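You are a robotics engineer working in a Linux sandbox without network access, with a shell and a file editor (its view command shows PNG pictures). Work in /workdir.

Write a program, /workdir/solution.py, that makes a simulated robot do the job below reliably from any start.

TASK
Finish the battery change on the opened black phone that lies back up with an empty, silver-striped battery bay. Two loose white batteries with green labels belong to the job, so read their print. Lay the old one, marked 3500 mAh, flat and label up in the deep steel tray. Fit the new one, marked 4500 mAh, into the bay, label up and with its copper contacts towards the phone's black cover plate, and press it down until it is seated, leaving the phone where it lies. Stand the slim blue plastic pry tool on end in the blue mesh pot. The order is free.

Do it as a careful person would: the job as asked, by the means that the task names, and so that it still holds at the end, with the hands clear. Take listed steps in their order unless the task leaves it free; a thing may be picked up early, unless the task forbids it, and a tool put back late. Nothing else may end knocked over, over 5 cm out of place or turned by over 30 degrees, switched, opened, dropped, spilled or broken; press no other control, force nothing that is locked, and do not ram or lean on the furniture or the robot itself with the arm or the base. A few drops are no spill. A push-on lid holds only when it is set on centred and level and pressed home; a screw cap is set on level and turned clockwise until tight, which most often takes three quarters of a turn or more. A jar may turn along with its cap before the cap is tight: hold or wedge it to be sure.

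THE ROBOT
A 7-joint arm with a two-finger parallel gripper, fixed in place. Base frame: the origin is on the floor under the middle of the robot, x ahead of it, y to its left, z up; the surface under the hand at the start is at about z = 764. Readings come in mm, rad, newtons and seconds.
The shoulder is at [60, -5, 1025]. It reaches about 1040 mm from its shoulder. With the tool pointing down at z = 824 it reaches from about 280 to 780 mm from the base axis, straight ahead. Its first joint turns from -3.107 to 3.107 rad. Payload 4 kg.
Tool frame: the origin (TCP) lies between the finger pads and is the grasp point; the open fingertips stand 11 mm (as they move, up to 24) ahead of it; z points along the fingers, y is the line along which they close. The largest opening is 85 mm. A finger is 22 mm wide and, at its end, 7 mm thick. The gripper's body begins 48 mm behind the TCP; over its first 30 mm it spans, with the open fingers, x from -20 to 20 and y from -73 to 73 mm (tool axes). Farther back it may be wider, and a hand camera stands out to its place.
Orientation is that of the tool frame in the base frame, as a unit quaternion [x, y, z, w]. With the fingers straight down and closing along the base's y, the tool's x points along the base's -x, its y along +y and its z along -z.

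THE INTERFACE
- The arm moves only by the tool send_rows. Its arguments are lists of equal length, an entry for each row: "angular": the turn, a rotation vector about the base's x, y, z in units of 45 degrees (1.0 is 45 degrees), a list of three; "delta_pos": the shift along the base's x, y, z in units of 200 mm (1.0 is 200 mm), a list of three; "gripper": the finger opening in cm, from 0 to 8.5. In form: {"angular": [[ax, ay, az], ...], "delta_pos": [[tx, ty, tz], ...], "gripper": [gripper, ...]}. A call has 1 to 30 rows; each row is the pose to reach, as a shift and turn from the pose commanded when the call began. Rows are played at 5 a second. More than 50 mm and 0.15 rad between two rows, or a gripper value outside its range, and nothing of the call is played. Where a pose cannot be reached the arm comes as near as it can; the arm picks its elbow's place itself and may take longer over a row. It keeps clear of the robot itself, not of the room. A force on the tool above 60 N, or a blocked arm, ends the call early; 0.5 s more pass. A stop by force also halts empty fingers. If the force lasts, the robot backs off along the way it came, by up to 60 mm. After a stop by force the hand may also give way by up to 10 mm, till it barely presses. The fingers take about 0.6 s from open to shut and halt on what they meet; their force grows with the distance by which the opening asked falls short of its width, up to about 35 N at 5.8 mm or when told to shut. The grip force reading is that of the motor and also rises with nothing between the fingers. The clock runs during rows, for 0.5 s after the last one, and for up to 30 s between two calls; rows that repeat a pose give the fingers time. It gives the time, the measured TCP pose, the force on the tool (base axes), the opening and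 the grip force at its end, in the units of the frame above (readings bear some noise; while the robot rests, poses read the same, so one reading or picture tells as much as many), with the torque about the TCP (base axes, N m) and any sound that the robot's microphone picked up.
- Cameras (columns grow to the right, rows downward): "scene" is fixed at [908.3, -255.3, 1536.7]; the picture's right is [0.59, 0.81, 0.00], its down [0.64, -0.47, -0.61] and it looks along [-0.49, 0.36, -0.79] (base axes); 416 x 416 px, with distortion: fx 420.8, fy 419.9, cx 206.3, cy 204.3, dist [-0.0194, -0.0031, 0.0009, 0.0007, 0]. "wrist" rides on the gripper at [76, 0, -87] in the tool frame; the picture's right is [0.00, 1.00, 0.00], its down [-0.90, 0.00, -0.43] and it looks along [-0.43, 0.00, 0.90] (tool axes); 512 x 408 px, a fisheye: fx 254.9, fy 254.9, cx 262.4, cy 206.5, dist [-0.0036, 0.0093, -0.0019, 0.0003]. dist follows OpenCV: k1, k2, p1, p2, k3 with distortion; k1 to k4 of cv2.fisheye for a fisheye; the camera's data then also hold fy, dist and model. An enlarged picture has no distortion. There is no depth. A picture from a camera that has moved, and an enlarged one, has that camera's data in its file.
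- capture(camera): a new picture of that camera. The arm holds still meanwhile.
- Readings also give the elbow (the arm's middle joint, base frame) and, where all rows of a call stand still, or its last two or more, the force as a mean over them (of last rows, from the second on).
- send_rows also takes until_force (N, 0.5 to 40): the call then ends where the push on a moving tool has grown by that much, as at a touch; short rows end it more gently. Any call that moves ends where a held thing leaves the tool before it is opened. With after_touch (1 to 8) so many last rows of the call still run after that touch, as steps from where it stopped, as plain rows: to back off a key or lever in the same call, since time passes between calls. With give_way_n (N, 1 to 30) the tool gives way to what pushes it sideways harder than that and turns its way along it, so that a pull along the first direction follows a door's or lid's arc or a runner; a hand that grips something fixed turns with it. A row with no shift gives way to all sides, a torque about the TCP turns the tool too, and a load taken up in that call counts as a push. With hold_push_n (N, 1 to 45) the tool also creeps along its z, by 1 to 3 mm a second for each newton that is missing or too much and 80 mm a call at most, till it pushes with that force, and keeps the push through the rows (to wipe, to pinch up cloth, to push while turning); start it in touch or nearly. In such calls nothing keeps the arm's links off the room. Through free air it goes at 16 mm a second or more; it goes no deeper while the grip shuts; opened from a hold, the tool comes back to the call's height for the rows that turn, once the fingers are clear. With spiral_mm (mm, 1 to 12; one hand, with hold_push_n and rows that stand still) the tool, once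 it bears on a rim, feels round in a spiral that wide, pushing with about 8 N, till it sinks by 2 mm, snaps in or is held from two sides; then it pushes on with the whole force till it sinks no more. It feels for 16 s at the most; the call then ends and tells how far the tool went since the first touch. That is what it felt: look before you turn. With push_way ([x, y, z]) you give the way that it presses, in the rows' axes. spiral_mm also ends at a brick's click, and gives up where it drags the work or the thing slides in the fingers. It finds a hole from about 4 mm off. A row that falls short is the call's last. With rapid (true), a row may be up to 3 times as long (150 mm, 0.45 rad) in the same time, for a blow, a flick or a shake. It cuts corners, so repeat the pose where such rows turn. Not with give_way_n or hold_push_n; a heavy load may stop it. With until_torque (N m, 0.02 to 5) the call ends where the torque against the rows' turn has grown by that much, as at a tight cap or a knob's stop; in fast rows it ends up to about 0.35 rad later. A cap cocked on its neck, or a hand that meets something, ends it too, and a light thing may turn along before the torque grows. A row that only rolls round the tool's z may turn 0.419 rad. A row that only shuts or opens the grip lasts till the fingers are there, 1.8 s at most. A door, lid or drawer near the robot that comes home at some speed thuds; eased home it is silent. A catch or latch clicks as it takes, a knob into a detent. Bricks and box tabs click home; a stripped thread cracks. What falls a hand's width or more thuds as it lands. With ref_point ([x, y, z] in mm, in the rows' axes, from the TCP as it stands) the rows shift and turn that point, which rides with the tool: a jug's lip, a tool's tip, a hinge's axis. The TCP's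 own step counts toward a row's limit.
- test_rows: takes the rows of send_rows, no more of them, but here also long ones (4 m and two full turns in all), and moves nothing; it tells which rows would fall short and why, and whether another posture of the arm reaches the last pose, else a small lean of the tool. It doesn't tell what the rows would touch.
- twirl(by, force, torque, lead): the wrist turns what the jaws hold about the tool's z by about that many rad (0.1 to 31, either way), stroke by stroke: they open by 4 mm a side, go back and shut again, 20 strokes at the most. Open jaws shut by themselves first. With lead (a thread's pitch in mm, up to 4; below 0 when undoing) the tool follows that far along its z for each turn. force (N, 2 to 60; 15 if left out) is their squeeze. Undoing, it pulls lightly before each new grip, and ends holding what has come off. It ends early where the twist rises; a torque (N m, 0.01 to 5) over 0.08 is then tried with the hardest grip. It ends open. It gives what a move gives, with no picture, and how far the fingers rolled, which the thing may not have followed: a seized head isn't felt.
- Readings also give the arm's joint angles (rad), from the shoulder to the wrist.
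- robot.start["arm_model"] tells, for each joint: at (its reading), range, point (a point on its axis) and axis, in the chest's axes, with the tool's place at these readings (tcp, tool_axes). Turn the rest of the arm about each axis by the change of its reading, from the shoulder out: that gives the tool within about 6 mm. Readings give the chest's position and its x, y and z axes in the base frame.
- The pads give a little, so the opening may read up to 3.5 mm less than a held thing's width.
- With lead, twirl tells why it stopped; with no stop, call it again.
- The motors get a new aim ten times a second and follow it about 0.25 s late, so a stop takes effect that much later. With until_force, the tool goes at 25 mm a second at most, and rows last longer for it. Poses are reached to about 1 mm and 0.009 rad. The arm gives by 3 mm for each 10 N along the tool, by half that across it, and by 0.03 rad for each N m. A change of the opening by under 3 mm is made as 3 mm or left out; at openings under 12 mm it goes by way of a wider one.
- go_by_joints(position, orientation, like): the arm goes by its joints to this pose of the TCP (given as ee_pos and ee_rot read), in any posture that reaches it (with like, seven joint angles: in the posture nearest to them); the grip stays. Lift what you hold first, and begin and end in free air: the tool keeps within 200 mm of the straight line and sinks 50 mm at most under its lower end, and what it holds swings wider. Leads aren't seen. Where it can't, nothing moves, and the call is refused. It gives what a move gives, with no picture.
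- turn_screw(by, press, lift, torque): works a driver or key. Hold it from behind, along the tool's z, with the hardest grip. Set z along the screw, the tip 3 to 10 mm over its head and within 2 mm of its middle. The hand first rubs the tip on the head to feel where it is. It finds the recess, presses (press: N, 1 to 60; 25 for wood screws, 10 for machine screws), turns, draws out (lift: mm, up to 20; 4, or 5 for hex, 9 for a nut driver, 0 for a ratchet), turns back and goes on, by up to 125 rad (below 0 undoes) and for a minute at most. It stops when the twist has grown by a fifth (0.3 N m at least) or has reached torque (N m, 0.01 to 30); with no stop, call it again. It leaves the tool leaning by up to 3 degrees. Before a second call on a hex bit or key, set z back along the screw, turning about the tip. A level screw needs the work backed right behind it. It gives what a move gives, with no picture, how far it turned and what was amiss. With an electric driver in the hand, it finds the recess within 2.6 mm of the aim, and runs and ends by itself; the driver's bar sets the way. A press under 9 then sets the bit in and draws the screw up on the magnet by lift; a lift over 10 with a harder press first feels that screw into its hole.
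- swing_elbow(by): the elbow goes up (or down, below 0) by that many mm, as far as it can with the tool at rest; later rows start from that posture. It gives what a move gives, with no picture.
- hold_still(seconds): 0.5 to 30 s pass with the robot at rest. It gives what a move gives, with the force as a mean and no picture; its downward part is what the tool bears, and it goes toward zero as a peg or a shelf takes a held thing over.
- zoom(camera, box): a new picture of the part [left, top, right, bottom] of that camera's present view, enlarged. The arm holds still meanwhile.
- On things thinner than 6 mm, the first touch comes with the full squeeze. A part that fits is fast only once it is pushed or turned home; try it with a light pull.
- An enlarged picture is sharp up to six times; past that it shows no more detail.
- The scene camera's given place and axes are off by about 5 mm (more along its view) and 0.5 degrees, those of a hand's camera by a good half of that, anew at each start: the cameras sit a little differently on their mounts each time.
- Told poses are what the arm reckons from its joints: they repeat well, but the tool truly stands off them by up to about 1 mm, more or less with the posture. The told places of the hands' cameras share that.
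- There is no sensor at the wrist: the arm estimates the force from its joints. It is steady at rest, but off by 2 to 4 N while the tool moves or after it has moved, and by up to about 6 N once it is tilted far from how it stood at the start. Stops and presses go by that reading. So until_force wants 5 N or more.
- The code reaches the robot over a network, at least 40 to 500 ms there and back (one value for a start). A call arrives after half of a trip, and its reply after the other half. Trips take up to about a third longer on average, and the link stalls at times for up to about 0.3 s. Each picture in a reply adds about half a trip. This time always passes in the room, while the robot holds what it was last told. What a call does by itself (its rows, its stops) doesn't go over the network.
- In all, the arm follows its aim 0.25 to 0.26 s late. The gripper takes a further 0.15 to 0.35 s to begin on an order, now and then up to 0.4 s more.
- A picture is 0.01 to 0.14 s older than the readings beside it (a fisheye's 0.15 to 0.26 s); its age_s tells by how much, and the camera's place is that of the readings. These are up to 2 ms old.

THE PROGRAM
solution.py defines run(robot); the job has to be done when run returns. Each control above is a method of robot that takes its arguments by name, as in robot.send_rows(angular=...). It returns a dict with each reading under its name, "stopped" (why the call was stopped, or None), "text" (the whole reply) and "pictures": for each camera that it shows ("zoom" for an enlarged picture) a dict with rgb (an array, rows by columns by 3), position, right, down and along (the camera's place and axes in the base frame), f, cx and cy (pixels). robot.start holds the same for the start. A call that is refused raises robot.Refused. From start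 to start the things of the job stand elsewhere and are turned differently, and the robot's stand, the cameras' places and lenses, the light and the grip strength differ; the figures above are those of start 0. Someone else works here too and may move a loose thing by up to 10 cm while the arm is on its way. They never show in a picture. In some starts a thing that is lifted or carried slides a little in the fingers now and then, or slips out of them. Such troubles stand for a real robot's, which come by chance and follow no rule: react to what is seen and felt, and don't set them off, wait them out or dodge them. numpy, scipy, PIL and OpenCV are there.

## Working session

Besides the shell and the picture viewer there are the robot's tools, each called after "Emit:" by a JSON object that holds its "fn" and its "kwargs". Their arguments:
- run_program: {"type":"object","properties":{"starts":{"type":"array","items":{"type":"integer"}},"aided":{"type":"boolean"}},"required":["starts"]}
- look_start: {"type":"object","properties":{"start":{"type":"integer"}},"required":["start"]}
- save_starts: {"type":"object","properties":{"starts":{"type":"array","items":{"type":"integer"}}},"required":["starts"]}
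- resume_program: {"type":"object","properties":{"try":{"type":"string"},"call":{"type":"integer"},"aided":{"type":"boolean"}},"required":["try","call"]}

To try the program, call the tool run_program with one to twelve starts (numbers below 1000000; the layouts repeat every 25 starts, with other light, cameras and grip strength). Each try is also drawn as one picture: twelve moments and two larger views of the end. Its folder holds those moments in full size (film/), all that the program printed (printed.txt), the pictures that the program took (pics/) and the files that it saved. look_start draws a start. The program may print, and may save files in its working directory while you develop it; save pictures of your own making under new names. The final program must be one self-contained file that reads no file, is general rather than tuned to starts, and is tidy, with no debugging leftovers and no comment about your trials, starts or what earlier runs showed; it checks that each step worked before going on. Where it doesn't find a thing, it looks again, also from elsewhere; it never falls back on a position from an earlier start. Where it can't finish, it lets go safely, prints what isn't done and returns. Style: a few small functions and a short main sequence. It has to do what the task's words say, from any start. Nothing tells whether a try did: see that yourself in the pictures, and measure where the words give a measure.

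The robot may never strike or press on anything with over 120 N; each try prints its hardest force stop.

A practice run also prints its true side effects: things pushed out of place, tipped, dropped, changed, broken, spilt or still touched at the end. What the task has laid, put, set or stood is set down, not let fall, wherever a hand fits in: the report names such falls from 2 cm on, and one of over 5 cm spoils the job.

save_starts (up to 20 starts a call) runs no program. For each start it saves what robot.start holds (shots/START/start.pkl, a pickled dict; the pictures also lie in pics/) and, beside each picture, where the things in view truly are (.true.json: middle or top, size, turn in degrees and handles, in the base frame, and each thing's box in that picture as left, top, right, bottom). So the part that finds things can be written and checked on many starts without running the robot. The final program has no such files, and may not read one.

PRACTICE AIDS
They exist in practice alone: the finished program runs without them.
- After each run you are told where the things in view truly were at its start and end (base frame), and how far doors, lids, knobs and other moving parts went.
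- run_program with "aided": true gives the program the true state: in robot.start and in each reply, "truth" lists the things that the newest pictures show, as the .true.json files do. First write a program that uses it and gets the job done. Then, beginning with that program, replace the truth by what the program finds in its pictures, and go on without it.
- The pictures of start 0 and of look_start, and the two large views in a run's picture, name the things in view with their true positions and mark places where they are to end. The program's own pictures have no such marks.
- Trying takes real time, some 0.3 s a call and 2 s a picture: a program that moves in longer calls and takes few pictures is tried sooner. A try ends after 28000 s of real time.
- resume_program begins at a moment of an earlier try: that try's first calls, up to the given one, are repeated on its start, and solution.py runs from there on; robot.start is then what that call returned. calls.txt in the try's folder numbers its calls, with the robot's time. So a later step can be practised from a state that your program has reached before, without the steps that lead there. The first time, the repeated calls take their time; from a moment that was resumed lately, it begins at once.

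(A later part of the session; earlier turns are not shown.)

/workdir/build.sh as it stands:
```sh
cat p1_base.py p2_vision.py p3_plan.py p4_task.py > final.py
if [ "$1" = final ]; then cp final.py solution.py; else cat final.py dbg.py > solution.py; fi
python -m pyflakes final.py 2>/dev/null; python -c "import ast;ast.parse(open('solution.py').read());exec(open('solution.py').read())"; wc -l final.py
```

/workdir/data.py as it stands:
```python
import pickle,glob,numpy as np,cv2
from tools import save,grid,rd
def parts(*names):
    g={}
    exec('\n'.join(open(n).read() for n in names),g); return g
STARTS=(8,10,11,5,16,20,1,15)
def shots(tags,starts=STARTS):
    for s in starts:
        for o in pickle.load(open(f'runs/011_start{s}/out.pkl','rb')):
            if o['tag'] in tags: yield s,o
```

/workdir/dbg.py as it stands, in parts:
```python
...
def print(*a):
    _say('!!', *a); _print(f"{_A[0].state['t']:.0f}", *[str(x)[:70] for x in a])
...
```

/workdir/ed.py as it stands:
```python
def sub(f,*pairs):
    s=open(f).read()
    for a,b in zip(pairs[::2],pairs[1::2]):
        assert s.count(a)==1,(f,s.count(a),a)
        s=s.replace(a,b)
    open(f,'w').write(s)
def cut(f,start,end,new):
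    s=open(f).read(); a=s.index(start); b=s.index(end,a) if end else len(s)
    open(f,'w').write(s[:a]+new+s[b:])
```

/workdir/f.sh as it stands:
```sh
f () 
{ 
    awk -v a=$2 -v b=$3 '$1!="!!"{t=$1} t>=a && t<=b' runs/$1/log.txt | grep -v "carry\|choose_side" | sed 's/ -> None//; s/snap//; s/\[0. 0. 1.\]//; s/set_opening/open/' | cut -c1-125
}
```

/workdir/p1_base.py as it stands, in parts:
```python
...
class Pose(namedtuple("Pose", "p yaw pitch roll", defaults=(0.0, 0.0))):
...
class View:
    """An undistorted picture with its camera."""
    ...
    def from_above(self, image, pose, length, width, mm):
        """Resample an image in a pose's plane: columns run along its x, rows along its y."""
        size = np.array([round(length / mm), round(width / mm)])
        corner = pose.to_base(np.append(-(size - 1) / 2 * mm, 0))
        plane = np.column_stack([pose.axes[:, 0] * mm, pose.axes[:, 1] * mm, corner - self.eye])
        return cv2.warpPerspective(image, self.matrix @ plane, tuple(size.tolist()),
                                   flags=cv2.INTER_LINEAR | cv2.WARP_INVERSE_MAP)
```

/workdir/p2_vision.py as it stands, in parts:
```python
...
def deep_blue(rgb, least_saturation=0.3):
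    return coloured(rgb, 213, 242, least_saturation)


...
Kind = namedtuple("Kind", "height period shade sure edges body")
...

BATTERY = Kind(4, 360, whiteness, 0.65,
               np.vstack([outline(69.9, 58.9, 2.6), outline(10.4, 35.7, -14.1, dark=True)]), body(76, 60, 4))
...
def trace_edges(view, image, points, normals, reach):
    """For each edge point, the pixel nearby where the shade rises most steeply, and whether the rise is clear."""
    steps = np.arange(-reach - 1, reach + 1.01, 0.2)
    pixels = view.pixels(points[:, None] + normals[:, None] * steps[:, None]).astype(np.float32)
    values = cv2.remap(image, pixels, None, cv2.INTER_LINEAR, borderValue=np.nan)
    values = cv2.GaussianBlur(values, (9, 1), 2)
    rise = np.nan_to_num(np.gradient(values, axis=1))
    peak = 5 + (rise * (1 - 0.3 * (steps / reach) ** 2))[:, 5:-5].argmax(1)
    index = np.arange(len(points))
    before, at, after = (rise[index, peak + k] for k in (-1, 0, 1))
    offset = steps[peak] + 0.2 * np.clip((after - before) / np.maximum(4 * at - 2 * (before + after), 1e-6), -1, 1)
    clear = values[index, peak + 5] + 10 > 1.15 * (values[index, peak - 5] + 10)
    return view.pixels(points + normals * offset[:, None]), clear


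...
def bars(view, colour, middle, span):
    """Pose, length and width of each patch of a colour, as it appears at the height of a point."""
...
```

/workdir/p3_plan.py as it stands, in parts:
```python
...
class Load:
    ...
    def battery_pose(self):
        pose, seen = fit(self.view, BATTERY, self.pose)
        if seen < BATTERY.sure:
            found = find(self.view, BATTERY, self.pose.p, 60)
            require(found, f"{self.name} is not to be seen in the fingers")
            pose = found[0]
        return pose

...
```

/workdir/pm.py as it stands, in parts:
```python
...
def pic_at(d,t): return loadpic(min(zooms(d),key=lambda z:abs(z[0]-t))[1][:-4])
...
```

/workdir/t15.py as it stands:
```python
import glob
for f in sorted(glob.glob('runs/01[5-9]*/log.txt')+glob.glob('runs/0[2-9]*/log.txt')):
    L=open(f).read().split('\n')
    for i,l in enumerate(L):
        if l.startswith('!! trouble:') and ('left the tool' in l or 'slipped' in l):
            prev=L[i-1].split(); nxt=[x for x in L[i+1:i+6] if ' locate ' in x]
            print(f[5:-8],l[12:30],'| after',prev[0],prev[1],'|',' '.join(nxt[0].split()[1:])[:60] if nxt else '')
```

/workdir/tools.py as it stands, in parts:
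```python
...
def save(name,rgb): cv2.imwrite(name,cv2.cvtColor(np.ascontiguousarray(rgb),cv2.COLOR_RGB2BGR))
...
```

```bash
cd /workdir && cat pm.py; ls runs | tail -12
```

```text
import sys,glob
from tools import *
# usage: pm.py 015_start1:82,87 015_start4:84   (robot times; nearest zoom)   or  015_start1:100-140
def zooms(d):
    ts=[float(l.split()[1]) for l in open(f'runs/{d}/calls.txt') if l.split()[-1]=='zoom']
    fs=sorted(glob.glob(f'runs/{d}/pics/*_zoom.png'),key=lambda f:int(f.split('/')[-1].split('_')[0]))
    return list(zip(ts,fs))
def pic_at(d,t): return loadpic(min(zooms(d),key=lambda z:abs(z[0]-t))[1][:-4])
if __name__=='__main__':
    sel=[]
    for a in sys.argv[1:]:
        d,ns=a.split(':'); z=zooms(d)
        for n in ns.split(','):
            if '-' in n: lo,hi=map(float,n.split('-')); sel+=[(d,*q) for q in z if lo<=q[0]<=hi]
            else: sel.append((d,*min(z,key=lambda q:abs(q[0]-float(n)))))
    size=400 if len(sel)<=8 else 260
    ims=[cv2.putText(cv2.resize(rd(f),(size,size),interpolation=cv2.INTER_AREA),f"{d.split('start')[1]}:{t:.1f}",(4,16),0,0.55,(255,255,0),2) for d,t,f in sel]
    save('view/a.png',grid(ims,min(4 if size==400 else 6,len(ims))))
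023_start43
023_start44
023_start47
024_start42
024_start48
024_start49
024_start58
025_start42
026_start0
026_start16
026_start21
026_start32
```

```bash
cd /workdir && python pm.py 026_start32:89,99,135,145 && echo ok
```

```text
ok
```

View /workdir/view/a.png

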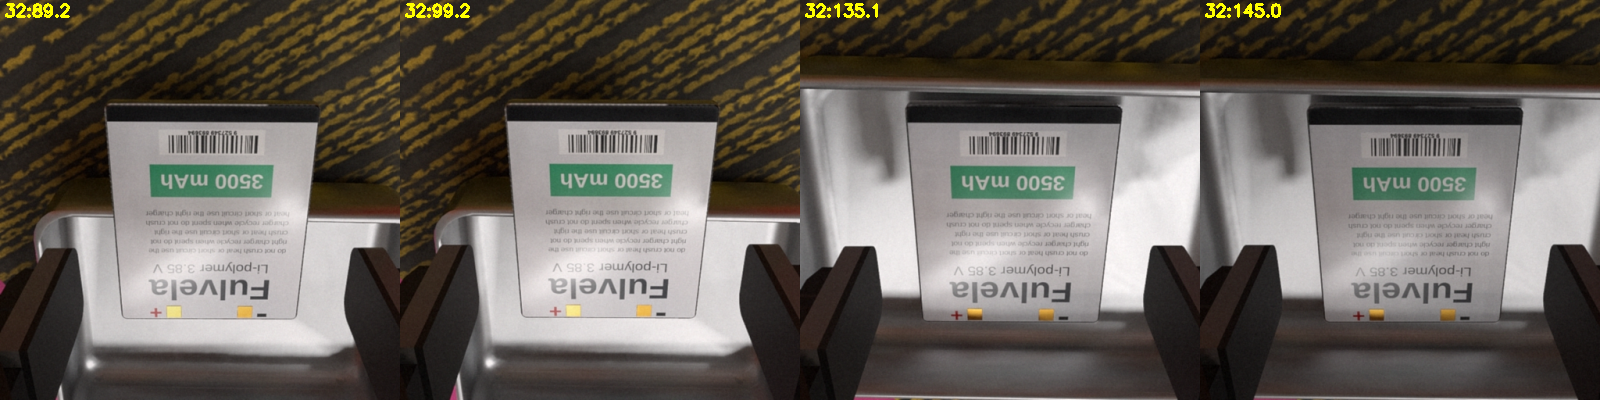

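```bash
cd /workdir && cat tools.py | head -60; cat t1.py | head -40; ls t*.py
```

```text
import pickle, json, numpy as np, cv2
def load(s):
    return pickle.load(open(f'shots/{s}/start.pkl','rb'))
def truth(s):
    out={}
    for c in ('scene','wrist'):
        for t in json.load(open(f'shots/{s}/pics/000_{c}.true.json'))['things']:
            out.setdefault(t['name'],t)
    return out
def save(name,rgb): cv2.imwrite(name,cv2.cvtColor(np.ascontiguousarray(rgb),cv2.COLOR_RGB2BGR))
def grid(ims,n):
    ims=list(ims)
    h=max(i.shape[0] for i in ims); w=max(i.shape[1] for i in ims)
    ims=[cv2.copyMakeBorder(i,0,h-i.shape[0],0,w-i.shape[1],cv2.BORDER_CONSTANT) for i in ims]
    while len(ims)%n: ims.append(np.zeros_like(ims[0]))
    return np.vstack([np.hstack(ims[i:i+n]) for i in range(0,len(ims),n)])
def rd(f): return cv2.cvtColor(cv2.imread(f),cv2.COLOR_BGR2RGB)
def project(pic,P):
    P=np.asarray(P,float); d=P-np.asarray(pic['position'])
    x,y,z=d@np.asarray(pic['right']),d@np.asarray(pic['down']),d@np.asarray(pic['along'])
    k=pic.get('dist')
    if pic.get('model')=='fisheye':
        r=np.hypot(x,y)+1e-9; th=np.arctan2(r,z); t2=th*th
        s=th*(1+t2*(k[0]+t2*(k[1]+t2*(k[2]+t2*k[3]))))/r
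        u,v=x*s,y*s
    else:
        z=np.maximum(z,1e-6); u,v=x/z,y/z
        if k is not None:
            r2=u*u+v*v; g=1+r2*(k[0]+r2*(k[1]+r2*k[4]))
            u,v=u*g+2*k[2]*u*v+k[3]*(r2+2*u*u),v*g+k[2]*(r2+2*v*v)+2*k[3]*u*v
    return np.stack([u*pic['f']+pic['cx'],v*pic.get('fy',pic['f'])+pic['cy']],-1)
def ortho(pic,c,yaw,w,h,res):
    """image up = direction yaw(deg); w,h mm; res px/mm"""
    a=np.radians(yaw); up=np.array([np.cos(a),np.sin(a),0]); rt=np.array([np.sin(a),-np.cos(a),0])
    nx,ny=int(w*res),int(h*res)
    X,Y=np.meshgrid((np.arange(nx)-(nx-1)/2)/res,(np.arange(ny)-(ny-1)/2)/res)
    P=np.asarray(c,float)+X[...,None]*rt-Y[...,None]*up
    uv=project(pic,P).astype(np.float32)
    return cv2.remap(pic['rgb'],uv[...,0],uv[...,1],cv2.INTER_CUBIC)
def loadpic(f):
    d=json.load(open(f+'.json')); d['rgb']=rd(f+'.png'); return d
def ruler(im,res,step=10):
    im=im.copy(); h,w=im.shape[:2]
    for k in range(-30,31):
        x=int(round((w-1)/2+k*step*res)); y=int(round((h-1)/2-k*step*res))
        if 0<=x<w: cv2.line(im,(x,0),(x,12),(255,255,0),1); cv2.putText(im,str(k*step),(x-8,24),0,0.35,(255,255,0),1)
        if 0<=y<h: cv2.line(im,(0,y),(12,y),(255,255,0),1); cv2.putText(im,str(k*step),(14,y+3),0,0.35,(255,255,0),1)
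    return im
from data import *
import time,sys
g=parts('p1_base.py','p2_vision.py'); globals().update(g)
np.set_printoptions(suppress=True,precision=1)
K={'old':(BATTERY,'old 3500 mAh battery',90,0),'new':(BATTERY,'new 4500 mAh battery',90,0),'phone':(BAY,'smartphone',90,-18),'tray':(TRAY,'steel wash tray',0,0),'pot':(POT,'mesh tool pot',0,0),'pry':(PRY,'pry tool',90,0)}
def tp(o,k):
    kind,name,dy,dx=K[k]; t=o['T'].get(name)
    if t is None: return None
    return Pose(at_height(t['centre'],t['foot_top_z'][1])+dx*unit(t['yaw']+dy),t['yaw']+dy)
if __name__=='__main__':
  for k in K:
    print(k)
    for s,o in shots((k,)):
        kind=K[k][0]; v=View(o['pic']); T=tp(o,k); t0=time.time()
        res=[fit(v,kind,c) for c in candidates(v,kind,T.p[2],T.p,400,3)]
        print(s,' | '.join(f"{P.p-T.p} {wrap(P.yaw-T.yaw,kind.period):.1f} q{q:.2f}" for P,q in res),f'{time.time()-t0:.1f}s')
t1.py
t10.py
t11.py
t12.py
t13.py
t14.py
t15.py
t16.py
t17.py
t18.py
t19.py
t2.py
t3.py
t4.py
t5.py
t6.py
t7.py
t8.py
t9.py
tools.py
```

```bash
cd /workdir && cat > t20.py <<'EOF'
import sys,re,glob
from pm import *
src=open('p1_base.py').read()+open('p2_vision.py').read()
A={};exec(src,A)
B={};exec(src.replace("1.15 * (values[index, peak - 5] + 10)","1.15 * (np.min([values[index, peak - k] for k in range(1, 6)], 0) + 10)"),B)
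for t,p,yaw in (89,[433.4,151.4,796.4],193.5),(99,[433.4,151.4,796.4],193.5),(135,[388.3,133.3,770.2],193),(145,[388.3,133.3,770.2],193):
    pic=pic_at('026_start32',t)
    out=[]
    for G in A,B:
        v=G['View'](pic); f=G['fit'](v,G['BATTERY'],G['Pose'](np.array(p),yaw))
        out.append(f"{f.pose.p.round(1)} {f.pose.yaw:.1f} {f.pose.lean:.1f} seen {f.seen:.2f}")
    print(t,' | '.join(out))
EOF
python t20.py
```

```text
89 [435.2 148.7 795.9] 193.6 1.0 seen 0.63 | [435.3 148.7 795.2] 193.2 2.1 seen 0.84
99 [434.7 148.6 796. ] 193.6 1.2 seen 0.64 | [434.8 148.6 795.2] 193.2 2.0 seen 0.84
135 [389.6 130.2 770.2] 193.0 0.0 seen 0.60 | [389.  129.9 768.8] 192.8 1.0 seen 0.73
145 [389.8 130.3 770. ] 193.0 0.1 seen 0.60 | [389.2 129.8 768.6] 192.8 1.0 seen 0.75
```

```bash
cd /workdir && python - <<'EOF'
from ed import *
sub('p2_vision.py',"BATTERY = Kind(4, 360, whiteness, 0.65,","BATTERY = Kind(4, 360, whiteness, 0.55,")
sub('p3_plan.py',"        if seen < BATTERY.sure:\n            found","        if seen < 0.65:      # it has slid or swung too far to be followed\n            found")
EOF
sh build.sh; python t15.py 2>&1 | tail -45 | cut -c1-170
```

```text
1044 final.py
016_start5 stopped in row 11: | after 257 measure | locate old -> [496.8 209.5 784.6] 108.5 -5.6 -23.3
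017_start10 stopped in row 4:  | after 75 set_opening | locate new -> [570.1 125.4 771.1] 45.7 -1.3 0.7
017_start10 stopped in row 8:  | after 196 measure | locate old -> [378.3 283.6 787.5] 82.9 -0.2 41.3
017_start10 stopped in row 7:  | after 509 measure | locate old -> [344.2 295.8 798.3] 106.7 -0.1 -0.0
017_start20 stopped in row 6:  | after 51 set_opening | locate new -> [780.7 54.3 772.9] 45.4 -0.9 0.6
017_start20 stopped in row 5:  | after 79 set_opening | locate new -> [780.4 54.9 773. ] 45.3 -1.1 0.5
017_start20 stopped in row 12: | after 174 measure | locate old -> [565.8 195.7 770.2] 112.9 0.0 -1.3
017_start20 stopped in row 10: | after 436 measure | locate pot -> [ 764. -113.6 850.1] 44.6 -0.0 0.0
019_start10 stopped in row 8:  | after 160 measure | locate old -> [377.1 283.2 787.4] 85.4 -0.3 42.2
019_start10 stopped in row 4:  | after 224 measure | locate old -> [385. 319. 784.3] 90.7 13.3 13.2
019_start20 stopped in row 6:  | after 52 set_opening | locate new -> [781.6 53.7 772.9] 45.2 -1.0 0.7
019_start20 stopped in row 5:  | after 87 measure | locate new -> [722.6 56. 777.7] 61.8 5.8 1.0
019_start20 stopped in row 15: | after 183 measure | locate old -> [542.6 187.8 790.3] 132.4 -17.2 20.2
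019_start20 stopped in row 12: | after 216 measure | locate old -> [493.6 178.9 787.5] 85.4 -3.8 -26.0
019_start20 stopped in row 9:  | after 290 measure | locate old -> [554.5 194.2 787.5] 109.1 -7.8 24.6
021_start34 stopped in row 5:  | after 48 set_opening | locate new -> [709.8 195.3 772.5] 45.0 -0.2 0.5
021_start34 stopped in row 5:  | after 82 measure | locate new -> [672.2 226.2 777.1] 48.5 0.4 8.3
021_start34 stopped in row 6:  | after 112 set_opening | locate new -> [672.7 225.3 776.6] 48.0 0.2 8.2
021_start34 stopped in row 5:  | after 148 measure | locate old -> [579. 367.6 769.6] 44.8 0.2 0.2
021_start34 stopped in row 5:  | after 182 measure | locate old -> [578.6 366.5 769.6] 43.9 0.5 0.5
021_start34 stopped in row 6:  | after 366 confirm | locate new -> [582. 217.5 779.4] 44.6 0.4 -0.1
021_start34 stopped in row 6:  | after 399 measure | locate new -> [627.3 262.1 780. ] 45.1 0.5 0.7
021_start39 stopped in row 4:  | after 124 measure | locate old -> [441.4 323.5 768.7] 35.0 -0.0 0.4
021_start40 stopped in row 8:  | after 114 measure | locate old -> [519.9 352.8 786.3] 81.8 0.0 42.6
021_start40 stopped in row 12: | after 245 choose_side | locate pot -> [701.7 36.4 850.2] 39.7 0.0 0.0
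023_start42 stopped in row 7:  | after 208 measure | locate old -> [563.2 258.3 783.9] 76.6 0.1 33.4
023_start42 stopped in row 6:  | after 301 set_opening | locate old -> [625.2 283.5 767.9] 59.9 -0.2 0.8
023_start42 stopped in row 5:  | after 344 measure | locate old -> [625.6 282.6 768.2] 60.0 -0.3 0.8
023_start42 stopped in row 5:  | after 385 measure | locate old -> [629.5 279.4 768.3] 61.0 -0.1 0.9
023_start42 stopped in row 10: | after 492 choose_side | locate pot -> [763.2 -42.8 849.4] 44.9 -0.0 0.0
023_start42 stopped in row 8:  | after 532 choose_side | locate pot -> [763.3 -42.6 849.2] 44.8 -0.0 0.0
023_start44 stopped in row 6:  | after 71 measure | locate new -> [666.8 91.4 777.7] 45.8 -0.3 9.5
023_start44 stopped in row 6:  | after 109 measure | locate new -> [628.8 120.7 779.9] 45.9 -0.3 0.7
023_start44 stopped in row 5:  | after 151 confirm | locate new -> [593. 84. 777.8] 45.4 -4.5 0.4
023_start47 stopped in row 8:  | after 136 measure | locate old -> [381.9 285.9 791.4] 10.0 28.0 13.8
024_start42 stopped in row 9:  | after 147 measure | locate old -> [502. 248.1 788.3] 73.6 -21.0 -0.2
024_start49 stopped in row 21: | after 55 measure | locate new -> [594.4 24.1 777.7] 181.6 -6.1 -4.2
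024_start49 stopped in row 4:  | after 151 measure | locate old -> [577.1 226.2 767.7] 46.1 -0.2 0.7
024_start49 stopped in row 12: | after 184 measure | locate old -> [496.4 200.7 768. ] 117.9 -0.3 -0.0
024_start58 stopped in row 8:  | after 54 measure | locate new -> [686.4 198.6 777.4] 81.8 0.8 0.6
026_start16 stopped in row 4:  | after 287 measure | locate old -> [415.7 171.1 771.7] 79.7 1.2 1.4
026_start16 stopped in row 5:  | after 373 measure | 
026_start21 stopped in row 9:  | after 63 measure | locate old -> [543.3 234.4 783.3] 88.6 -0.0 31.5
026_start21 stopped in row 6:  | after 182 measure | locate old -> [451.6 206.6 784.8] 150.5 21.3 -0.3
026_start32 stopped in row 5:  | after 116 measure | locate old -> [388.5 133.7 770.1] 193.0 -0.1 0.3
```

Emit:
{"fn": "run_program", "kwargs": {"starts": [100,101,102,103,104,105]}}

```text
start 100: the program ran to its end; ended at 279 s after 172 calls; force stops 0; side effects: none; picture: runs/027_start100/film.png
truly, at the start (base frame, mm): old 3500 mAh battery middle [580.0, 226.0, 766.0], turned -45.0 degrees; inside of the steel wash tray top [440.0, 171.0, 767.0], turned 88.0 degrees; smartphone middle [579.0, 78.0, 770.0], turned 123.0 degrees; pry tool middle [628.0, -81.0, 770.0], turned 148.0 degrees; blue tool pot top [693.0, -113.0, 767.0], turned -45.0 degrees; mesh tool pot middle [693.0, -113.0, 808.0], turned -45.0 degrees; board shield middle [538.0, 52.0, 773.0], turned 123.0 degrees; small work mat top [622.0, 37.0, 767.0], turned -45.0 degrees; thick usb plug middle [835.0, -205.0, 774.0], turned 25.0 degrees; new 4500 mAh battery middle [712.0, 54.0, 769.0], turned -45.0 degrees; display frame middle [845.0, -141.0, 767.0], turned -32.0 degrees
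truly, at the end (base frame, mm): old 3500 mAh battery middle [440.0, 172.0, 770.0], turned 87.0 degrees; inside of the steel wash tray top [440.0, 171.0, 767.0], turned 88.0 degrees; smartphone middle [578.0, 80.0, 770.0], turned 122.0 degrees; pry tool middle [709.0, -99.0, 811.0], turned -45.0 degrees; blue tool pot top [693.0, -113.0, 767.0], turned -45.0 degrees; mesh tool pot middle [693.0, -113.0, 808.0], turned -45.0 degrees; small work mat top [622.0, 37.0, 767.0], turned -45.0 degrees; board shield middle [537.0, 54.0, 773.0], turned 122.0 degrees; new 4500 mAh battery middle [594.0, 89.0, 772.0], turned 122.0 degrees; bent tweezers middle [834.0, -34.0, 765.0], turned -36.0 degrees; bent tweezer leg middle [841.0, -35.0, 765.0], turned to -0.0 degrees (shut 0.0, open 5.0); display frame middle [845.0, -141.0, 767.0], turned -32.0 degrees; thick usb plug middle [835.0, -205.0, 774.0], turned 25.0 degrees; shallow bench drawer middle [548.0, 142.0, 707.0], slid to 0.0 (shut 0.0, open 270.0); crumpled tissue middle [881.0, 18.0, 773.0], its own corners [[843.0, 13.0, 764.0], [887.0, -15.0, 765.0], [921.0, 22.0, 772.0], [878.0, 52.0, 768.0]], 86% lying open; steel wash tray middle [440.0, 171.0, 779.0], turned 88.0 degrees
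truly, parts that move: heat button slides from 0 (shut) to 2 (open) mm: -0 at the start, -0 to -0 on the way, -0 at the end; shallow bench drawer slides from 0 (shut) to 270 (open) mm: 0 at the start, 0 to 0 on the way, 0 at the end; earbud case lid turns from 0 (shut) to 100 (open) degrees: -0 at the start, -0 to -0 on the way, -0 at the end; vacuum button slides from 0 (shut) to 2 (open) mm: -0 at the start, -0 to -0 on the way, -0 at the end; white phone power key slides from 0 (shut) to 0 (open) mm: -0 at the start, -0 to -0 on the way, -0 at the end; white phone charging port slides from 0 (shut) to 0 (open) mm: 0 at the start, 0 to 0 on the way, 0 at the end; bent tweezer leg turns from 0 (shut) to 5 (open) degrees: -0 at the start, -0 to -0 on the way, -0 at the end
66 trouble: stopped in row 22: the held thing left the tool
277 all done

start 101: the program ran to its end; ended at 252 s after 148 calls; force stops 0; side effects: none; picture: runs/027_start101/film.png
truly, at the start (base frame, mm): old 3500 mAh battery middle [580.0, 297.0, 766.0], turned -45.0 degrees; inside of the steel wash tray top [435.0, 234.0, 767.0], turned 142.0 degrees; smartphone middle [626.0, 164.0, 770.0], turned 120.0 degrees; pry tool middle [652.0, 25.0, 770.0], turned -46.0 degrees; blue tool pot top [693.0, -42.0, 767.0], turned -45.0 degrees; mesh tool pot middle [693.0, -42.0, 808.0], turned -45.0 degrees; small work mat top [622.0, 108.0, 767.0], turned -45.0 degrees; board shield middle [584.0, 140.0, 773.0], turned 120.0 degrees
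truly, at the end (base frame, mm): old 3500 mAh battery middle [434.0, 234.0, 770.0], turned -38.0 degrees; inside of the steel wash tray top [435.0, 234.0, 767.0], turned 142.0 degrees; smartphone middle [628.0, 165.0, 770.0], turned 121.0 degrees; pry tool middle [708.0, -29.0, 811.0], turned 132.0 degrees; blue tool pot top [693.0, -42.0, 767.0], turned -45.0 degrees; mesh tool pot middle [693.0, -42.0, 808.0], turned -45.0 degrees; small work mat top [624.0, 108.0, 767.0], turned -44.0 degrees; board shield middle [586.0, 140.0, 773.0], turned 121.0 degrees; new 4500 mAh battery middle [643.0, 174.0, 772.0], turned 121.0 degrees; display frame middle [845.0, -70.0, 767.0], turned -32.0 degrees; bent tweezers middle [834.0, 37.0, 765.0], turned -36.0 degrees; thick usb plug middle [835.0, -134.0, 774.0], turned 25.0 degrees; bent tweezer leg middle [841.0, 36.0, 765.0], turned to -0.0 degrees (shut 0.0, open 5.0); shallow bench drawer middle [548.0, 213.0, 707.0], slid to 0.0 (shut 0.0, open 270.0); crumpled tissue middle [881.0, 89.0, 773.0], its own corners [[843.0, 84.0, 764.0], [887.0, 56.0, 765.0], [921.0, 93.0, 772.0], [878.0, 123.0, 768.0]], 86% lying open; steel wash tray middle [435.0, 234.0, 779.0], turned 142.0 degrees
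truly, parts that move: heat button slides from 0 (shut) to 2 (open) mm: -0 at the start, -0 to -0 on the way, -0 at the end; shallow bench drawer slides from 0 (shut) to 270 (open) mm: 0 at the start, 0 to 0 on the way, 0 at the end; earbud case lid turns from 0 (shut) to 100 (open) degrees: -0 at the start, -0 to -0 on the way, -0 at the end; white phone power key slides from 0 (shut) to 0 (open) mm: -0 at the start, -0 to -0 on the way, -0 at the end; white phone charging port slides from 0 (shut) to 0 (open) mm: 0 at the start, 0 to 0 on the way, 0 at the end; bent tweezer leg turns from 0 (shut) to 5 (open) degrees: -0 at the start, -0 to -0 on the way, -0 at the end; vacuum button slides from 0 (shut) to 2 (open) mm: -0 at the start, -0 to -0 on the way, -0 at the end; sixty degree key slides from 0 (shut) to 2 (open) mm: -0 at the start, -0 to -0 on the way, -0 at the end
250 all done

start 102: the program ran to its end; ended at 450 s after 222 calls; force stops 0; side effects: none; picture: runs/027_start102/film.png
truly, at the start (base frame, mm): old 3500 mAh battery middle [580.0, 297.0, 766.0], turned -45.0 degrees; inside of the steel wash tray top [424.0, 242.0, 767.0], turned -128.0 degrees; smartphone middle [587.0, 178.0, 770.0], turned -39.0 degrees; pry tool middle [645.0, 61.0, 770.0], turned -103.0 degrees; blue tool pot top [693.0, -42.0, 767.0], turned -45.0 degrees; perforated silicone pad middle [386.0, 498.0, 863.0], turned -45.0 degrees; steel wash tray middle [424.0, 242.0, 779.0], turned -128.0 degrees; usb plug middle [432.0, 393.0, 767.0], turned -57.0 degrees; earbud case lid middle [464.0, 415.0, 779.0], turned to -0.0 degrees (shut 0.0, open 100.0); earbud case middle [464.0, 415.0, 767.0], turned -45.0 degrees; phone back cover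 middle [259.0, 375.0, 767.0], turned -45.0 degrees; spare parts box middle [628.0, 506.0, 1021.0], turned -44.0 degrees; jar lid middle [591.0, 470.0, 847.0], turned -45.0 degrees; spare parts box middle [629.0, 509.0, 996.0], turned -45.0 degrees; spare parts box middle [636.0, 502.0, 970.0], turned -44.0 degrees; screen separator middle [431.0, 539.0, 814.0], turned -45.0 degrees
truly, at the end (base frame, mm): old 3500 mAh battery middle [424.0, 242.0, 770.0], turned 52.0 degrees; inside of the steel wash tray top [424.0, 242.0, 767.0], turned -128.0 degrees; smartphone middle [587.0, 178.0, 770.0], turned -39.0 degrees; pry tool middle [689.0, 12.0, 771.0], turned 156.0 degrees; blue tool pot top [693.0, -42.0, 767.0], turned -45.0 degrees; spare parts box middle [833.0, 300.0, 1024.0], turned -44.0 degrees; spare parts box middle [765.0, 368.0, 1024.0], turned -45.0 degrees; new 4500 mAh battery middle [576.0, 164.0, 772.0], turned -39.0 degrees; small work mat top [622.0, 108.0, 767.0], turned -45.0 degrees; spare parts box middle [836.0, 303.0, 997.0], turned -44.0 degrees; spare parts box middle [768.0, 370.0, 997.0], turned -46.0 degrees; mesh tool pot middle [693.0, -42.0, 808.0], turned -45.0 degrees; board shield middle [618.0, 217.0, 773.0], turned -39.0 degrees; spare parts box middle [837.0, 302.0, 970.0], turned -45.0 degrees; spare parts box middle [767.0, 371.0, 970.0], turned -45.0 degrees; spare parts box middle [902.0, 231.0, 1024.0], turned -45.0 degrees
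truly, parts that move: earbud case lid turns from 0 (shut) to 100 (open) degrees: -0 at the start, -0 to -0 on the way, -0 at the end; shallow bench drawer slides from 0 (shut) to 270 (open) mm: 0 at the start, 0 to 0 on the way, 0 at the end; white phone charging port slides from 0 (shut) to 0 (open) mm: 0 at the start, 0 to 0 on the way, 0 at the end; white phone power key slides from 0 (shut) to 0 (open) mm: -0 at the start, -0 to -0 on the way, -0 at the end; bent tweezer leg turns from 0 (shut) to 5 (open) degrees: -0 at the start, -0 to -0 on the way, -0 at the end; heat button slides from 0 (shut) to 2 (open) mm: -0 at the start, -0 to -0 on the way, -0 at the end; vacuum button slides from 0 (shut) to 2 (open) mm: -0 at the start, -0 to -0 on the way, -0 at the end; earbud case charging port slides from 0 (shut) to 0 (open) mm: 0 at the start, 0 to 0 on the way, 0 at the end
143 trouble: tray is not where it was
259 trouble: stopped in row 12: the held thing left the tool
307 trouble: pry is not to be seen
344 trouble: pry is not where it was
398 trouble: pry is not to be seen
450 trouble: pry is not to be seen
450 not done: the pry tool does not stand in the pot

start 103: the program ran to its end; ended at 237 s after 126 calls; force stops 0; side effects: none; picture: runs/027_start103/film.png
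truly, at the start (base frame, mm): old 3500 mAh battery middle [615.0, 262.0, 766.0], turned -45.0 degrees; inside of the steel wash tray top [460.0, 158.0, 767.0], turned -46.0 degrees; smartphone middle [629.0, 120.0, 770.0], turned -45.0 degrees; pry tool middle [637.0, 0.0, 770.0], turned -38.0 degrees; blue tool pot top [728.0, -78.0, 767.0], turned -45.0 degrees; steel wash tray middle [460.0, 158.0, 779.0], turned -46.0 degrees; small work mat top [658.0, 72.0, 767.0], turned -45.0 degrees; board shield middle [664.0, 155.0, 773.0], turned -45.0 degrees; mesh tool pot middle [728.0, -78.0, 808.0], turned -45.0 degrees; shallow bench drawer middle [584.0, 178.0, 707.0], slid to 0.0 (shut 0.0, open 270.0); new 4500 mAh battery middle [747.0, 89.0, 769.0], turned -45.0 degrees; heat button middle [398.0, 357.0, 819.0], slid to -0.0 (shut 0.0, open 2.0)
truly, at the end (base frame, mm): old 3500 mAh battery middle [459.0, 158.0, 770.0], turned -46.0 degrees; inside of the steel wash tray top [460.0, 158.0, 767.0], turned -46.0 degrees; smartphone middle [630.0, 120.0, 770.0], turned -45.0 degrees; pry tool middle [742.0, -92.0, 811.0], turned 45.0 degrees; blue tool pot top [728.0, -78.0, 767.0], turned -45.0 degrees; mesh tool pot middle [728.0, -78.0, 808.0], turned -45.0 degrees; small work mat top [658.0, 72.0, 767.0], turned -45.0 degrees; new 4500 mAh battery middle [617.0, 107.0, 772.0], turned -45.0 degrees; board shield middle [664.0, 155.0, 773.0], turned -45.0 degrees; bent tweezers middle [870.0, 1.0, 765.0], turned -36.0 degrees; display frame middle [881.0, -106.0, 767.0], turned -32.0 degrees; bent tweezer leg middle [876.0, 0.0, 765.0], turned to -0.0 degrees (shut 0.0, open 5.0); thick usb plug middle [871.0, -170.0, 774.0], turned 25.0 degrees;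 steel wash tray middle [460.0, 158.0, 779.0], turned -46.0 degrees; shallow bench drawer middle [584.0, 178.0, 707.0], slid to 0.0 (shut 0.0, open 270.0); crumpled tissue middle [916.0, 53.0, 773.0], its own corners [[879.0, 49.0, 764.0], [923.0, 20.0, 765.0], [957.0, 57.0, 772.0], [913.0, 88.0, 768.0]], 86% lying open
truly, parts that move: shallow bench drawer slides from 0 (shut) to 270 (open) mm: 0 at the start, 0 to 0 on the way, 0 at the end; heat button slides from 0 (shut) to 2 (open) mm: -0 at the start, -0 to -0 on the way, -0 at the end; sixty degree key slides from 0 (shut) to 2 (open) mm: -0 at the start, -0 to -0 on the way, -0 at the end; vacuum button slides from 0 (shut) to 2 (open) mm: -0 at the start, -0 to -0 on the way, -0 at the end; white phone power key slides from 0 (shut) to 0 (open) mm: -0 at the start, -0 to -0 on the way, -0 at the end; white phone charging port slides from 0 (shut) to 0 (open) mm: 0 at the start, 0 to 0 on the way, 0 at the end; earbud case lid turns from 0 (shut) to 100 (open) degrees: -0 at the start, -0 to -0 on the way, -0 at the end; bent tweezer leg turns from 0 (shut) to 5 (open) degrees: -0 at the start, -0 to -0 on the way, -0 at the end
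235 all done

start 104: the program ran to its end; ended at 283 s after 160 calls; force stops 0; side effects: none; picture: runs/027_start104/film.png
truly, at the start (base frame, mm): old 3500 mAh battery middle [650.0, 297.0, 766.0], turned -45.0 degrees; inside of the steel wash tray top [495.0, 269.0, 767.0], turned 45.0 degrees; smartphone middle [648.0, 174.0, 770.0], turned 136.0 degrees; pry tool middle [692.0, 72.0, 770.0], turned -19.0 degrees; blue tool pot top [764.0, -42.0, 767.0], turned -45.0 degrees; mesh tool pot middle [764.0, -42.0, 808.0], turned -45.0 degrees; board shield middle [614.0, 139.0, 773.0], turned 136.0 degrees; small work mat top [693.0, 108.0, 767.0], turned -45.0 degrees
truly, at the end (base frame, mm): old 3500 mAh battery middle [496.0, 269.0, 770.0], turned 45.0 degrees; inside of the steel wash tray top [495.0, 269.0, 767.0], turned 45.0 degrees; smartphone middle [648.0, 174.0, 770.0], turned 136.0 degrees; pry tool middle [778.0, -52.0, 811.0], turned 7.0 degrees; blue tool pot top [764.0, -42.0, 767.0], turned -45.0 degrees; mesh tool pot middle [764.0, -42.0, 808.0], turned -45.0 degrees; small work mat top [693.0, 108.0, 767.0], turned -45.0 degrees; board shield middle [614.0, 139.0, 773.0], turned 136.0 degrees; new 4500 mAh battery middle [660.0, 187.0, 772.0], turned 136.0 degrees; display frame middle [916.0, -70.0, 767.0], turned -32.0 degrees; bent tweezers middle [905.0, 37.0, 765.0], turned -36.0 degrees; thick usb plug middle [906.0, -134.0, 774.0], turned 25.0 degrees; bent tweezer leg middle [911.0, 36.0, 765.0], turned to -0.0 degrees (shut 0.0, open 5.0); shallow bench drawer middle [619.0, 213.0, 707.0], slid to 0.0 (shut 0.0, open 270.0); crumpled tissue middle [952.0, 89.0, 773.0], its own corners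 [[914.0, 84.0, 764.0], [958.0, 56.0, 765.0], [992.0, 93.0, 772.0], [949.0, 123.0, 768.0]], 86% lying open; rubber sheet middle [982.0, -113.0, 762.0], turned -45.0 degrees
truly, parts that move: earbud case lid turns from 0 (shut) to 100 (open) degrees: -0 at the start, -0 to -0 on the way, -0 at the end; heat button slides from 0 (shut) to 2 (open) mm: -0 at the start, -0 to -0 on the way, -0 at the end; vacuum button slides from 0 (shut) to 2 (open) mm: -0 at the start, -0 to -0 on the way, -0 at the end; white phone charging port slides from 0 (shut) to 0 (open) mm: 0 at the start, 0 to 0 on the way, 0 at the end; shallow bench drawer slides from 0 (shut) to 270 (open) mm: 0 at the start, 0 to 0 on the way, 0 at the end; white phone power key slides from 0 (shut) to 0 (open) mm: -0 at the start, -0 to -0 on the way, -0 at the end; bent tweezer leg turns from 0 (shut) to 5 (open) degrees: -0 at the start, -0 to -0 on the way, -0 at the end; earbud case charging port slides from 0 (shut) to 0 (open) mm: 0 at the start, 0 to 0 on the way, 0 at the end
274 trouble: stopped in row 11: the held thing left the tool
281 all done

start 105: the program ran to its end; ended at 403 s after 246 calls; force stops 0; side effects: none; picture: runs/027_start105/film.png
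truly, at the start (base frame, mm): old 3500 mAh battery middle [615.0, 262.0, 766.0], turned -45.0 degrees; inside of the steel wash tray top [468.0, 191.0, 767.0], turned 33.0 degrees; smartphone middle [629.0, 120.0, 770.0], turned -45.0 degrees; pry tool middle [713.0, 120.0, 770.0], turned -55.0 degrees; blue tool pot top [728.0, -77.0, 767.0], turned -45.0 degrees; steel wash tray middle [468.0, 191.0, 779.0], turned 33.0 degrees; heat button middle [398.0, 358.0, 819.0], slid to -0.0 (shut 0.0, open 2.0); small work mat top [658.0, 73.0, 767.0], turned -45.0 degrees; board shield middle [664.0, 155.0, 773.0], turned -45.0 degrees; vacuum button middle [399.0, 356.0, 792.0], slid to -0.0 (shut 0.0, open 2.0); shallow bench drawer middle [584.0, 178.0, 707.0], slid to 0.0 (shut 0.0, open 270.0); usb plug middle [468.0, 358.0, 767.0], turned -57.0 degrees; spare parts box middle [734.0, 398.0, 1024.0], turned -44.0 degrees; earbud case lid middle [499.0, 379.0, 779.0], turned to -0.0 degrees (shut 0.0, open 100.0); spare parts box middle [800.0, 333.0, 1024.0], turned -45.0 degrees; spare parts box middle [737.0, 401.0, 997.0], turned -44.0 degrees
truly, at the end (base frame, mm): old 3500 mAh battery middle [469.0, 190.0, 770.0], turned 32.0 degrees; inside of the steel wash tray top [468.0, 191.0, 767.0], turned 33.0 degrees; smartphone middle [630.0, 121.0, 770.0], turned -45.0 degrees; pry tool middle [741.0, -91.0, 811.0], turned 45.0 degrees; blue tool pot top [728.0, -77.0, 767.0], turned -45.0 degrees; mesh tool pot middle [728.0, -77.0, 808.0], turned -45.0 degrees; small work mat top [659.0, 73.0, 767.0], turned -45.0 degrees; new 4500 mAh battery middle [618.0, 108.0, 772.0], turned -44.0 degrees; board shield middle [665.0, 155.0, 773.0], turned -45.0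 degrees; bent tweezers middle [870.0, 1.0, 765.0], turned -36.0 degrees; display frame middle [881.0, -105.0, 767.0], turned -32.0 degrees; bent tweezer leg middle [876.0, 1.0, 765.0], turned to -0.0 degrees (shut 0.0, open 5.0); thick usb plug middle [871.0, -170.0, 774.0], turned 25.0 degrees; shallow bench drawer middle [584.0, 178.0, 707.0], slid to 0.0 (shut 0.0, open 270.0); steel wash tray middle [468.0, 191.0, 779.0], turned 33.0 degrees; crumpled tissue middle [916.0, 53.0, 773.0], its own corners [[879.0, 49.0, 764.0], [923.0, 21.0, 765.0], [957.0, 57.0, 772.0], [913.0, 88.0, 768.0]], 86% lying open
truly, parts that move: heat button slides from 0 (shut) to 2 (open) mm: -0 at the start, -0 to -0 on the way, -0 at the end; vacuum button slides from 0 (shut) to 2 (open) mm: -0 at the start, -0 to -0 on the way, -0 at the end; shallow bench drawer slides from 0 (shut) to 270 (open) mm: 0 at the start, 0 to 0 on the way, 0 at the end; earbud case lid turns from 0 (shut) to 100 (open) degrees: -0 at the start, -0 to -0 on the way, -0 at the end; white phone charging port slides from 0 (shut) to 0 (open) mm: 0 at the start, 0 to 0 on the way, 0 at the end; white phone power key slides from 0 (shut) to 0 (open) mm: -0 at the start, -0 to -0 on the way, -0 at the end; bent tweezer leg turns from 0 (shut) to 5 (open) degrees: -0 at the start, -0 to -0 on the way, -0 at the end; earbud case charging port slides from 0 (shut) to 0 (open) mm: 0 at the start, 0 to 0 on the way, 0 at the end
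128 trouble: stopped in row 4: the held thing left the tool
143 trouble: old is not where it was
173 trouble: stopped in row 5: the held thing left the tool
201 trouble: stopped in row 6: the held thing left the tool
237 trouble: stopped in row 8: the held thing left the tool
401 all done
```

```bash
cd /workdir; source f.sh; f 027_start102 215 460 | cut -c1-190; echo; f 027_start104 245 290 | cut -c1-190
```

```text
216 open 68.5 hand [416.1 248.  787.4] -38.2 -0.7 0.5 w 69.3 F [-1.  -0.7 -0. ] 
223 locate old -> [422.9 240.6 773. ] 142.4 -0.3 -2.0 
228 locate pot -> [692.1 -41.9 849.6] 45.0 -0.0 0.0 
232 locate pry -> [644.3  61.8 773. ] 166.6 0.0 0.0 
232 choose_grip pry 7 -> [606.3  70.9 793.5] -13.4 -30.0 -0.0 open 17 
238 confirm pry -> [645.   61.5 773. ] 166.5 0.0 0.0 
245 touch 22  -> True hand [606.3  70.8 793.2] -13.2 -30.1 -0.0 w 16.8 F [-2.  -0.5  2.9] 
248 open 0 hand [607.5  70.5 793.2] -13.5 -30.1 0.1 w 7.6 F [-2.1 -1.2  5.4] 
253 measure in hand [ 23.1  -0.1 -37. ] -0.0 30.1 -0.1 w 7.6
!! trouble: stopped in row 12: the held thing left the tool
264 locate pot -> [692.3 -41.8 849.5] 44.7 0.0 0.0 
!! trouble: pry is not to be seen
312 locate pot -> [692.3 -41.8 849.5] 44.9 -0.0 0.0 
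336 locate pry -> [332.3 651.8 773. ] 84.4 0.0 0.0 
336 choose_grip pry 7 -> [328.5 612.9 793.5] 84.4 -30.0 0.0 open 17 
!! trouble: pry is not where it was
351 locate pot -> [692.2 -42.  849.6] 44.8 -0.0 0.0 
!! trouble: pry is not to be seen
403 locate pot -> [692.3 -41.8 849.8] 44.8 -0.0 0.0 
!! trouble: pry is not to be seen
!! not done: the pry tool does not stand in the pot

249 open 0 hand [661.4  60.1 794.5] 45.4 -30.3 -0.2 w 7.6 F [-0.1 -0.2  2.6] 
253 measure in hand [ 23.3   0.7 -37. ] 0.1 29.8 0.3 w 7.6
264 confirm pot -> [763.7 -43.4 851.8] 45.2 -0.0 0.0 
266 measure in hand [ 23.3   0.7 -37. ] 0.1 29.8 0.3 w 7.6
!! trouble: stopped in row 11: the held thing left the tool
281 locate pot -> [763.8 -42.6 851.8] 45.1 -0.0 0.0 
!! all done
```

```bash
cd /workdir && python pm.py 027_start102:255-345 && echo ok
```

```text
ok
```

View /workdir/view/a.png

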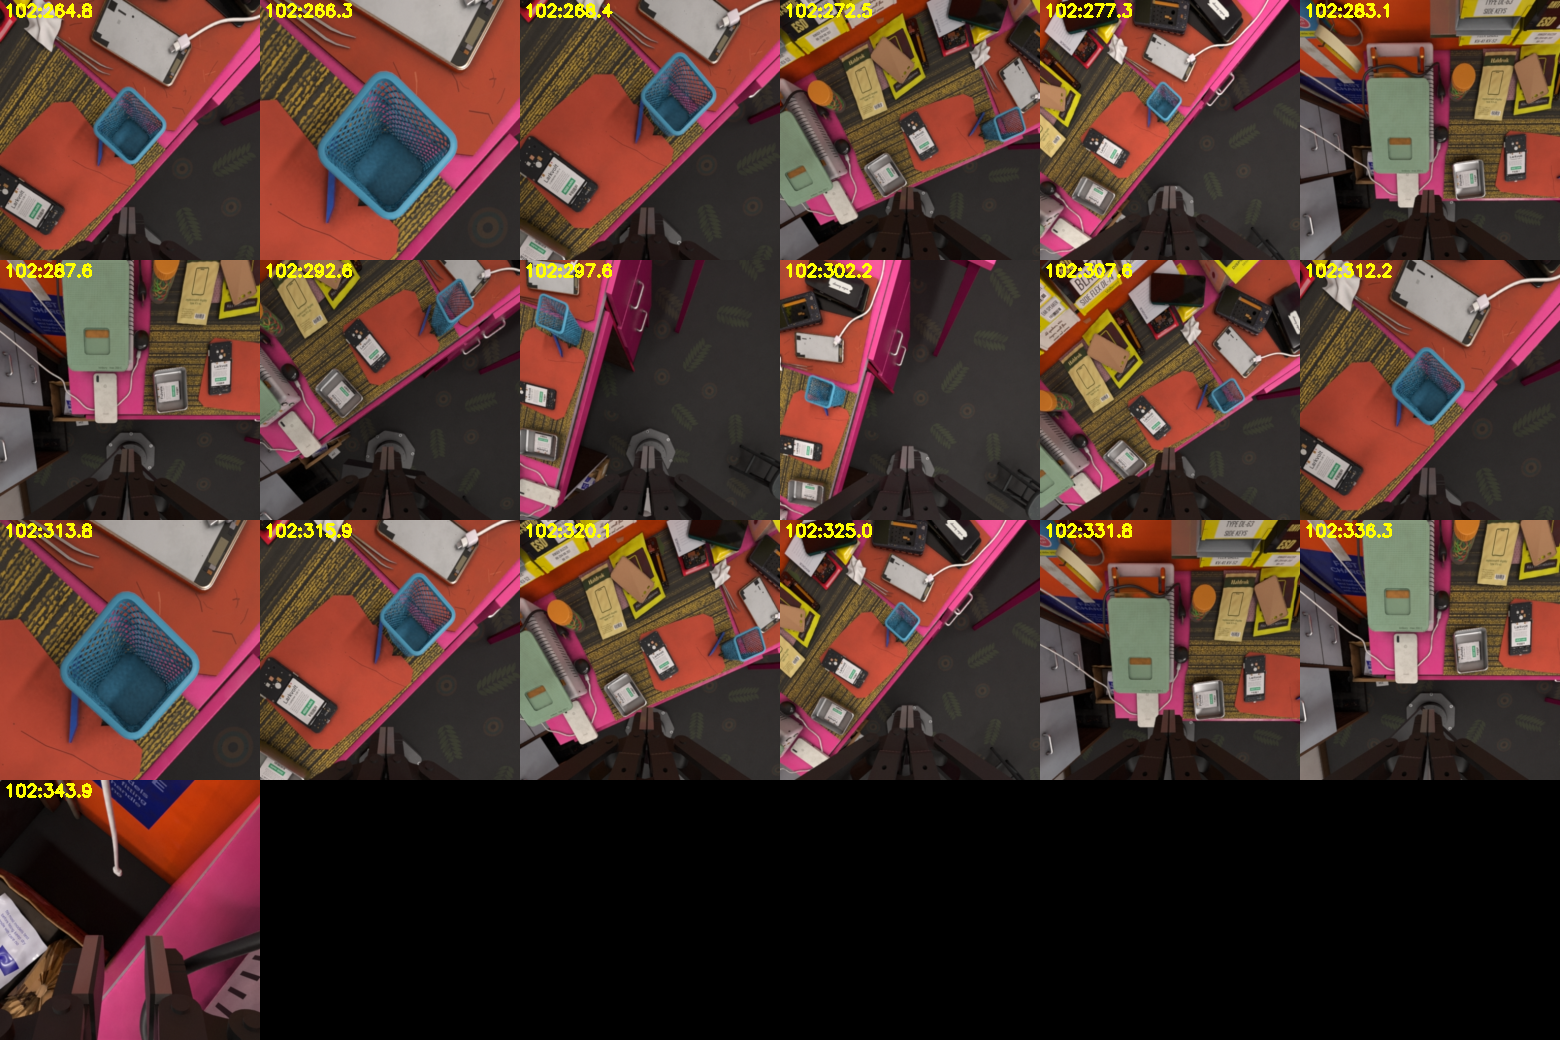

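```bash
cd /workdir && cat > t21.py <<'EOF'
from pm import *
exec(open('p1_base.py').read()+open('p2_vision.py').read())
np.set_printoptions(suppress=True,precision=1)
ims=[]
for t in 264.8,268.4,272.5,277.3,292.6,307.6,336.3:
    pic=pic_at('027_start102',t); v=View(pic)
    mid=np.array([689,12,770.]) if t<330 else np.array([332,651,770.])
    print(t,v.eye,[(p.p,round(p.yaw),round(l),round(w)) for p,l,w in bars(v,deep_blue,mid,200)])
    a=v.from_above(v.rgb,Pose(mid,0.),160,160,0.6); m=v.from_above(deep_blue(v.rgb),Pose(mid,0.),160,160,0.6)
    a=np.clip(a*1.8,0,255).astype(np.uint8); b=a.copy(); b[m>0.5]=(255,255,0)
    ims.append(np.vstack([a[::-1],b[::-1]]))
save('view/a.png',np.hstack(ims))
EOF
python t21.py
```

```text
264.8 [ 642.8  -38.5 1056.6] [(array([671.2,  16.1, 770. ]), 173, 43, 7), (array([743.5, -42.8, 770. ]), 33, 41, 19), (array([710.5, -64.3, 770. ]), 36, 41, 10)]
268.4 [ 606.    -3.9 1056.9] [(array([683.1,  14.2, 770. ]), 173, 67, 9)]
272.5 [ 527.6  191.9 1216.5] [(array([691.7,  13.5, 770. ]), 175, 71, 11)]
277.3 [ 559.1  -48.4 1215.7] [(array([681.2,  12.8, 770. ]), 173, 44, 8), (array([721. , -54.9, 770. ]), 34, 55, 19)]
292.6 [ 393.7   70.  1216.8] [(array([690.3,  13.3, 770. ]), 173, 72, 9), (array([739.3, -30.2, 770. ]), 41, 29, 15)]
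307.6 [ 621.8  109.9 1216. ] [(array([694.5,  12.8, 770. ]), 175, 69, 10)]
336.3 [ 283.   283.6 1217.2] [(array([332.4, 677.6, 770. ]), 90, 20, 11), (array([327.4, 639.1, 770. ]), 87, 56, 13), (array([294.1, 674.2, 770. ]), 98, 165, 67)]
```

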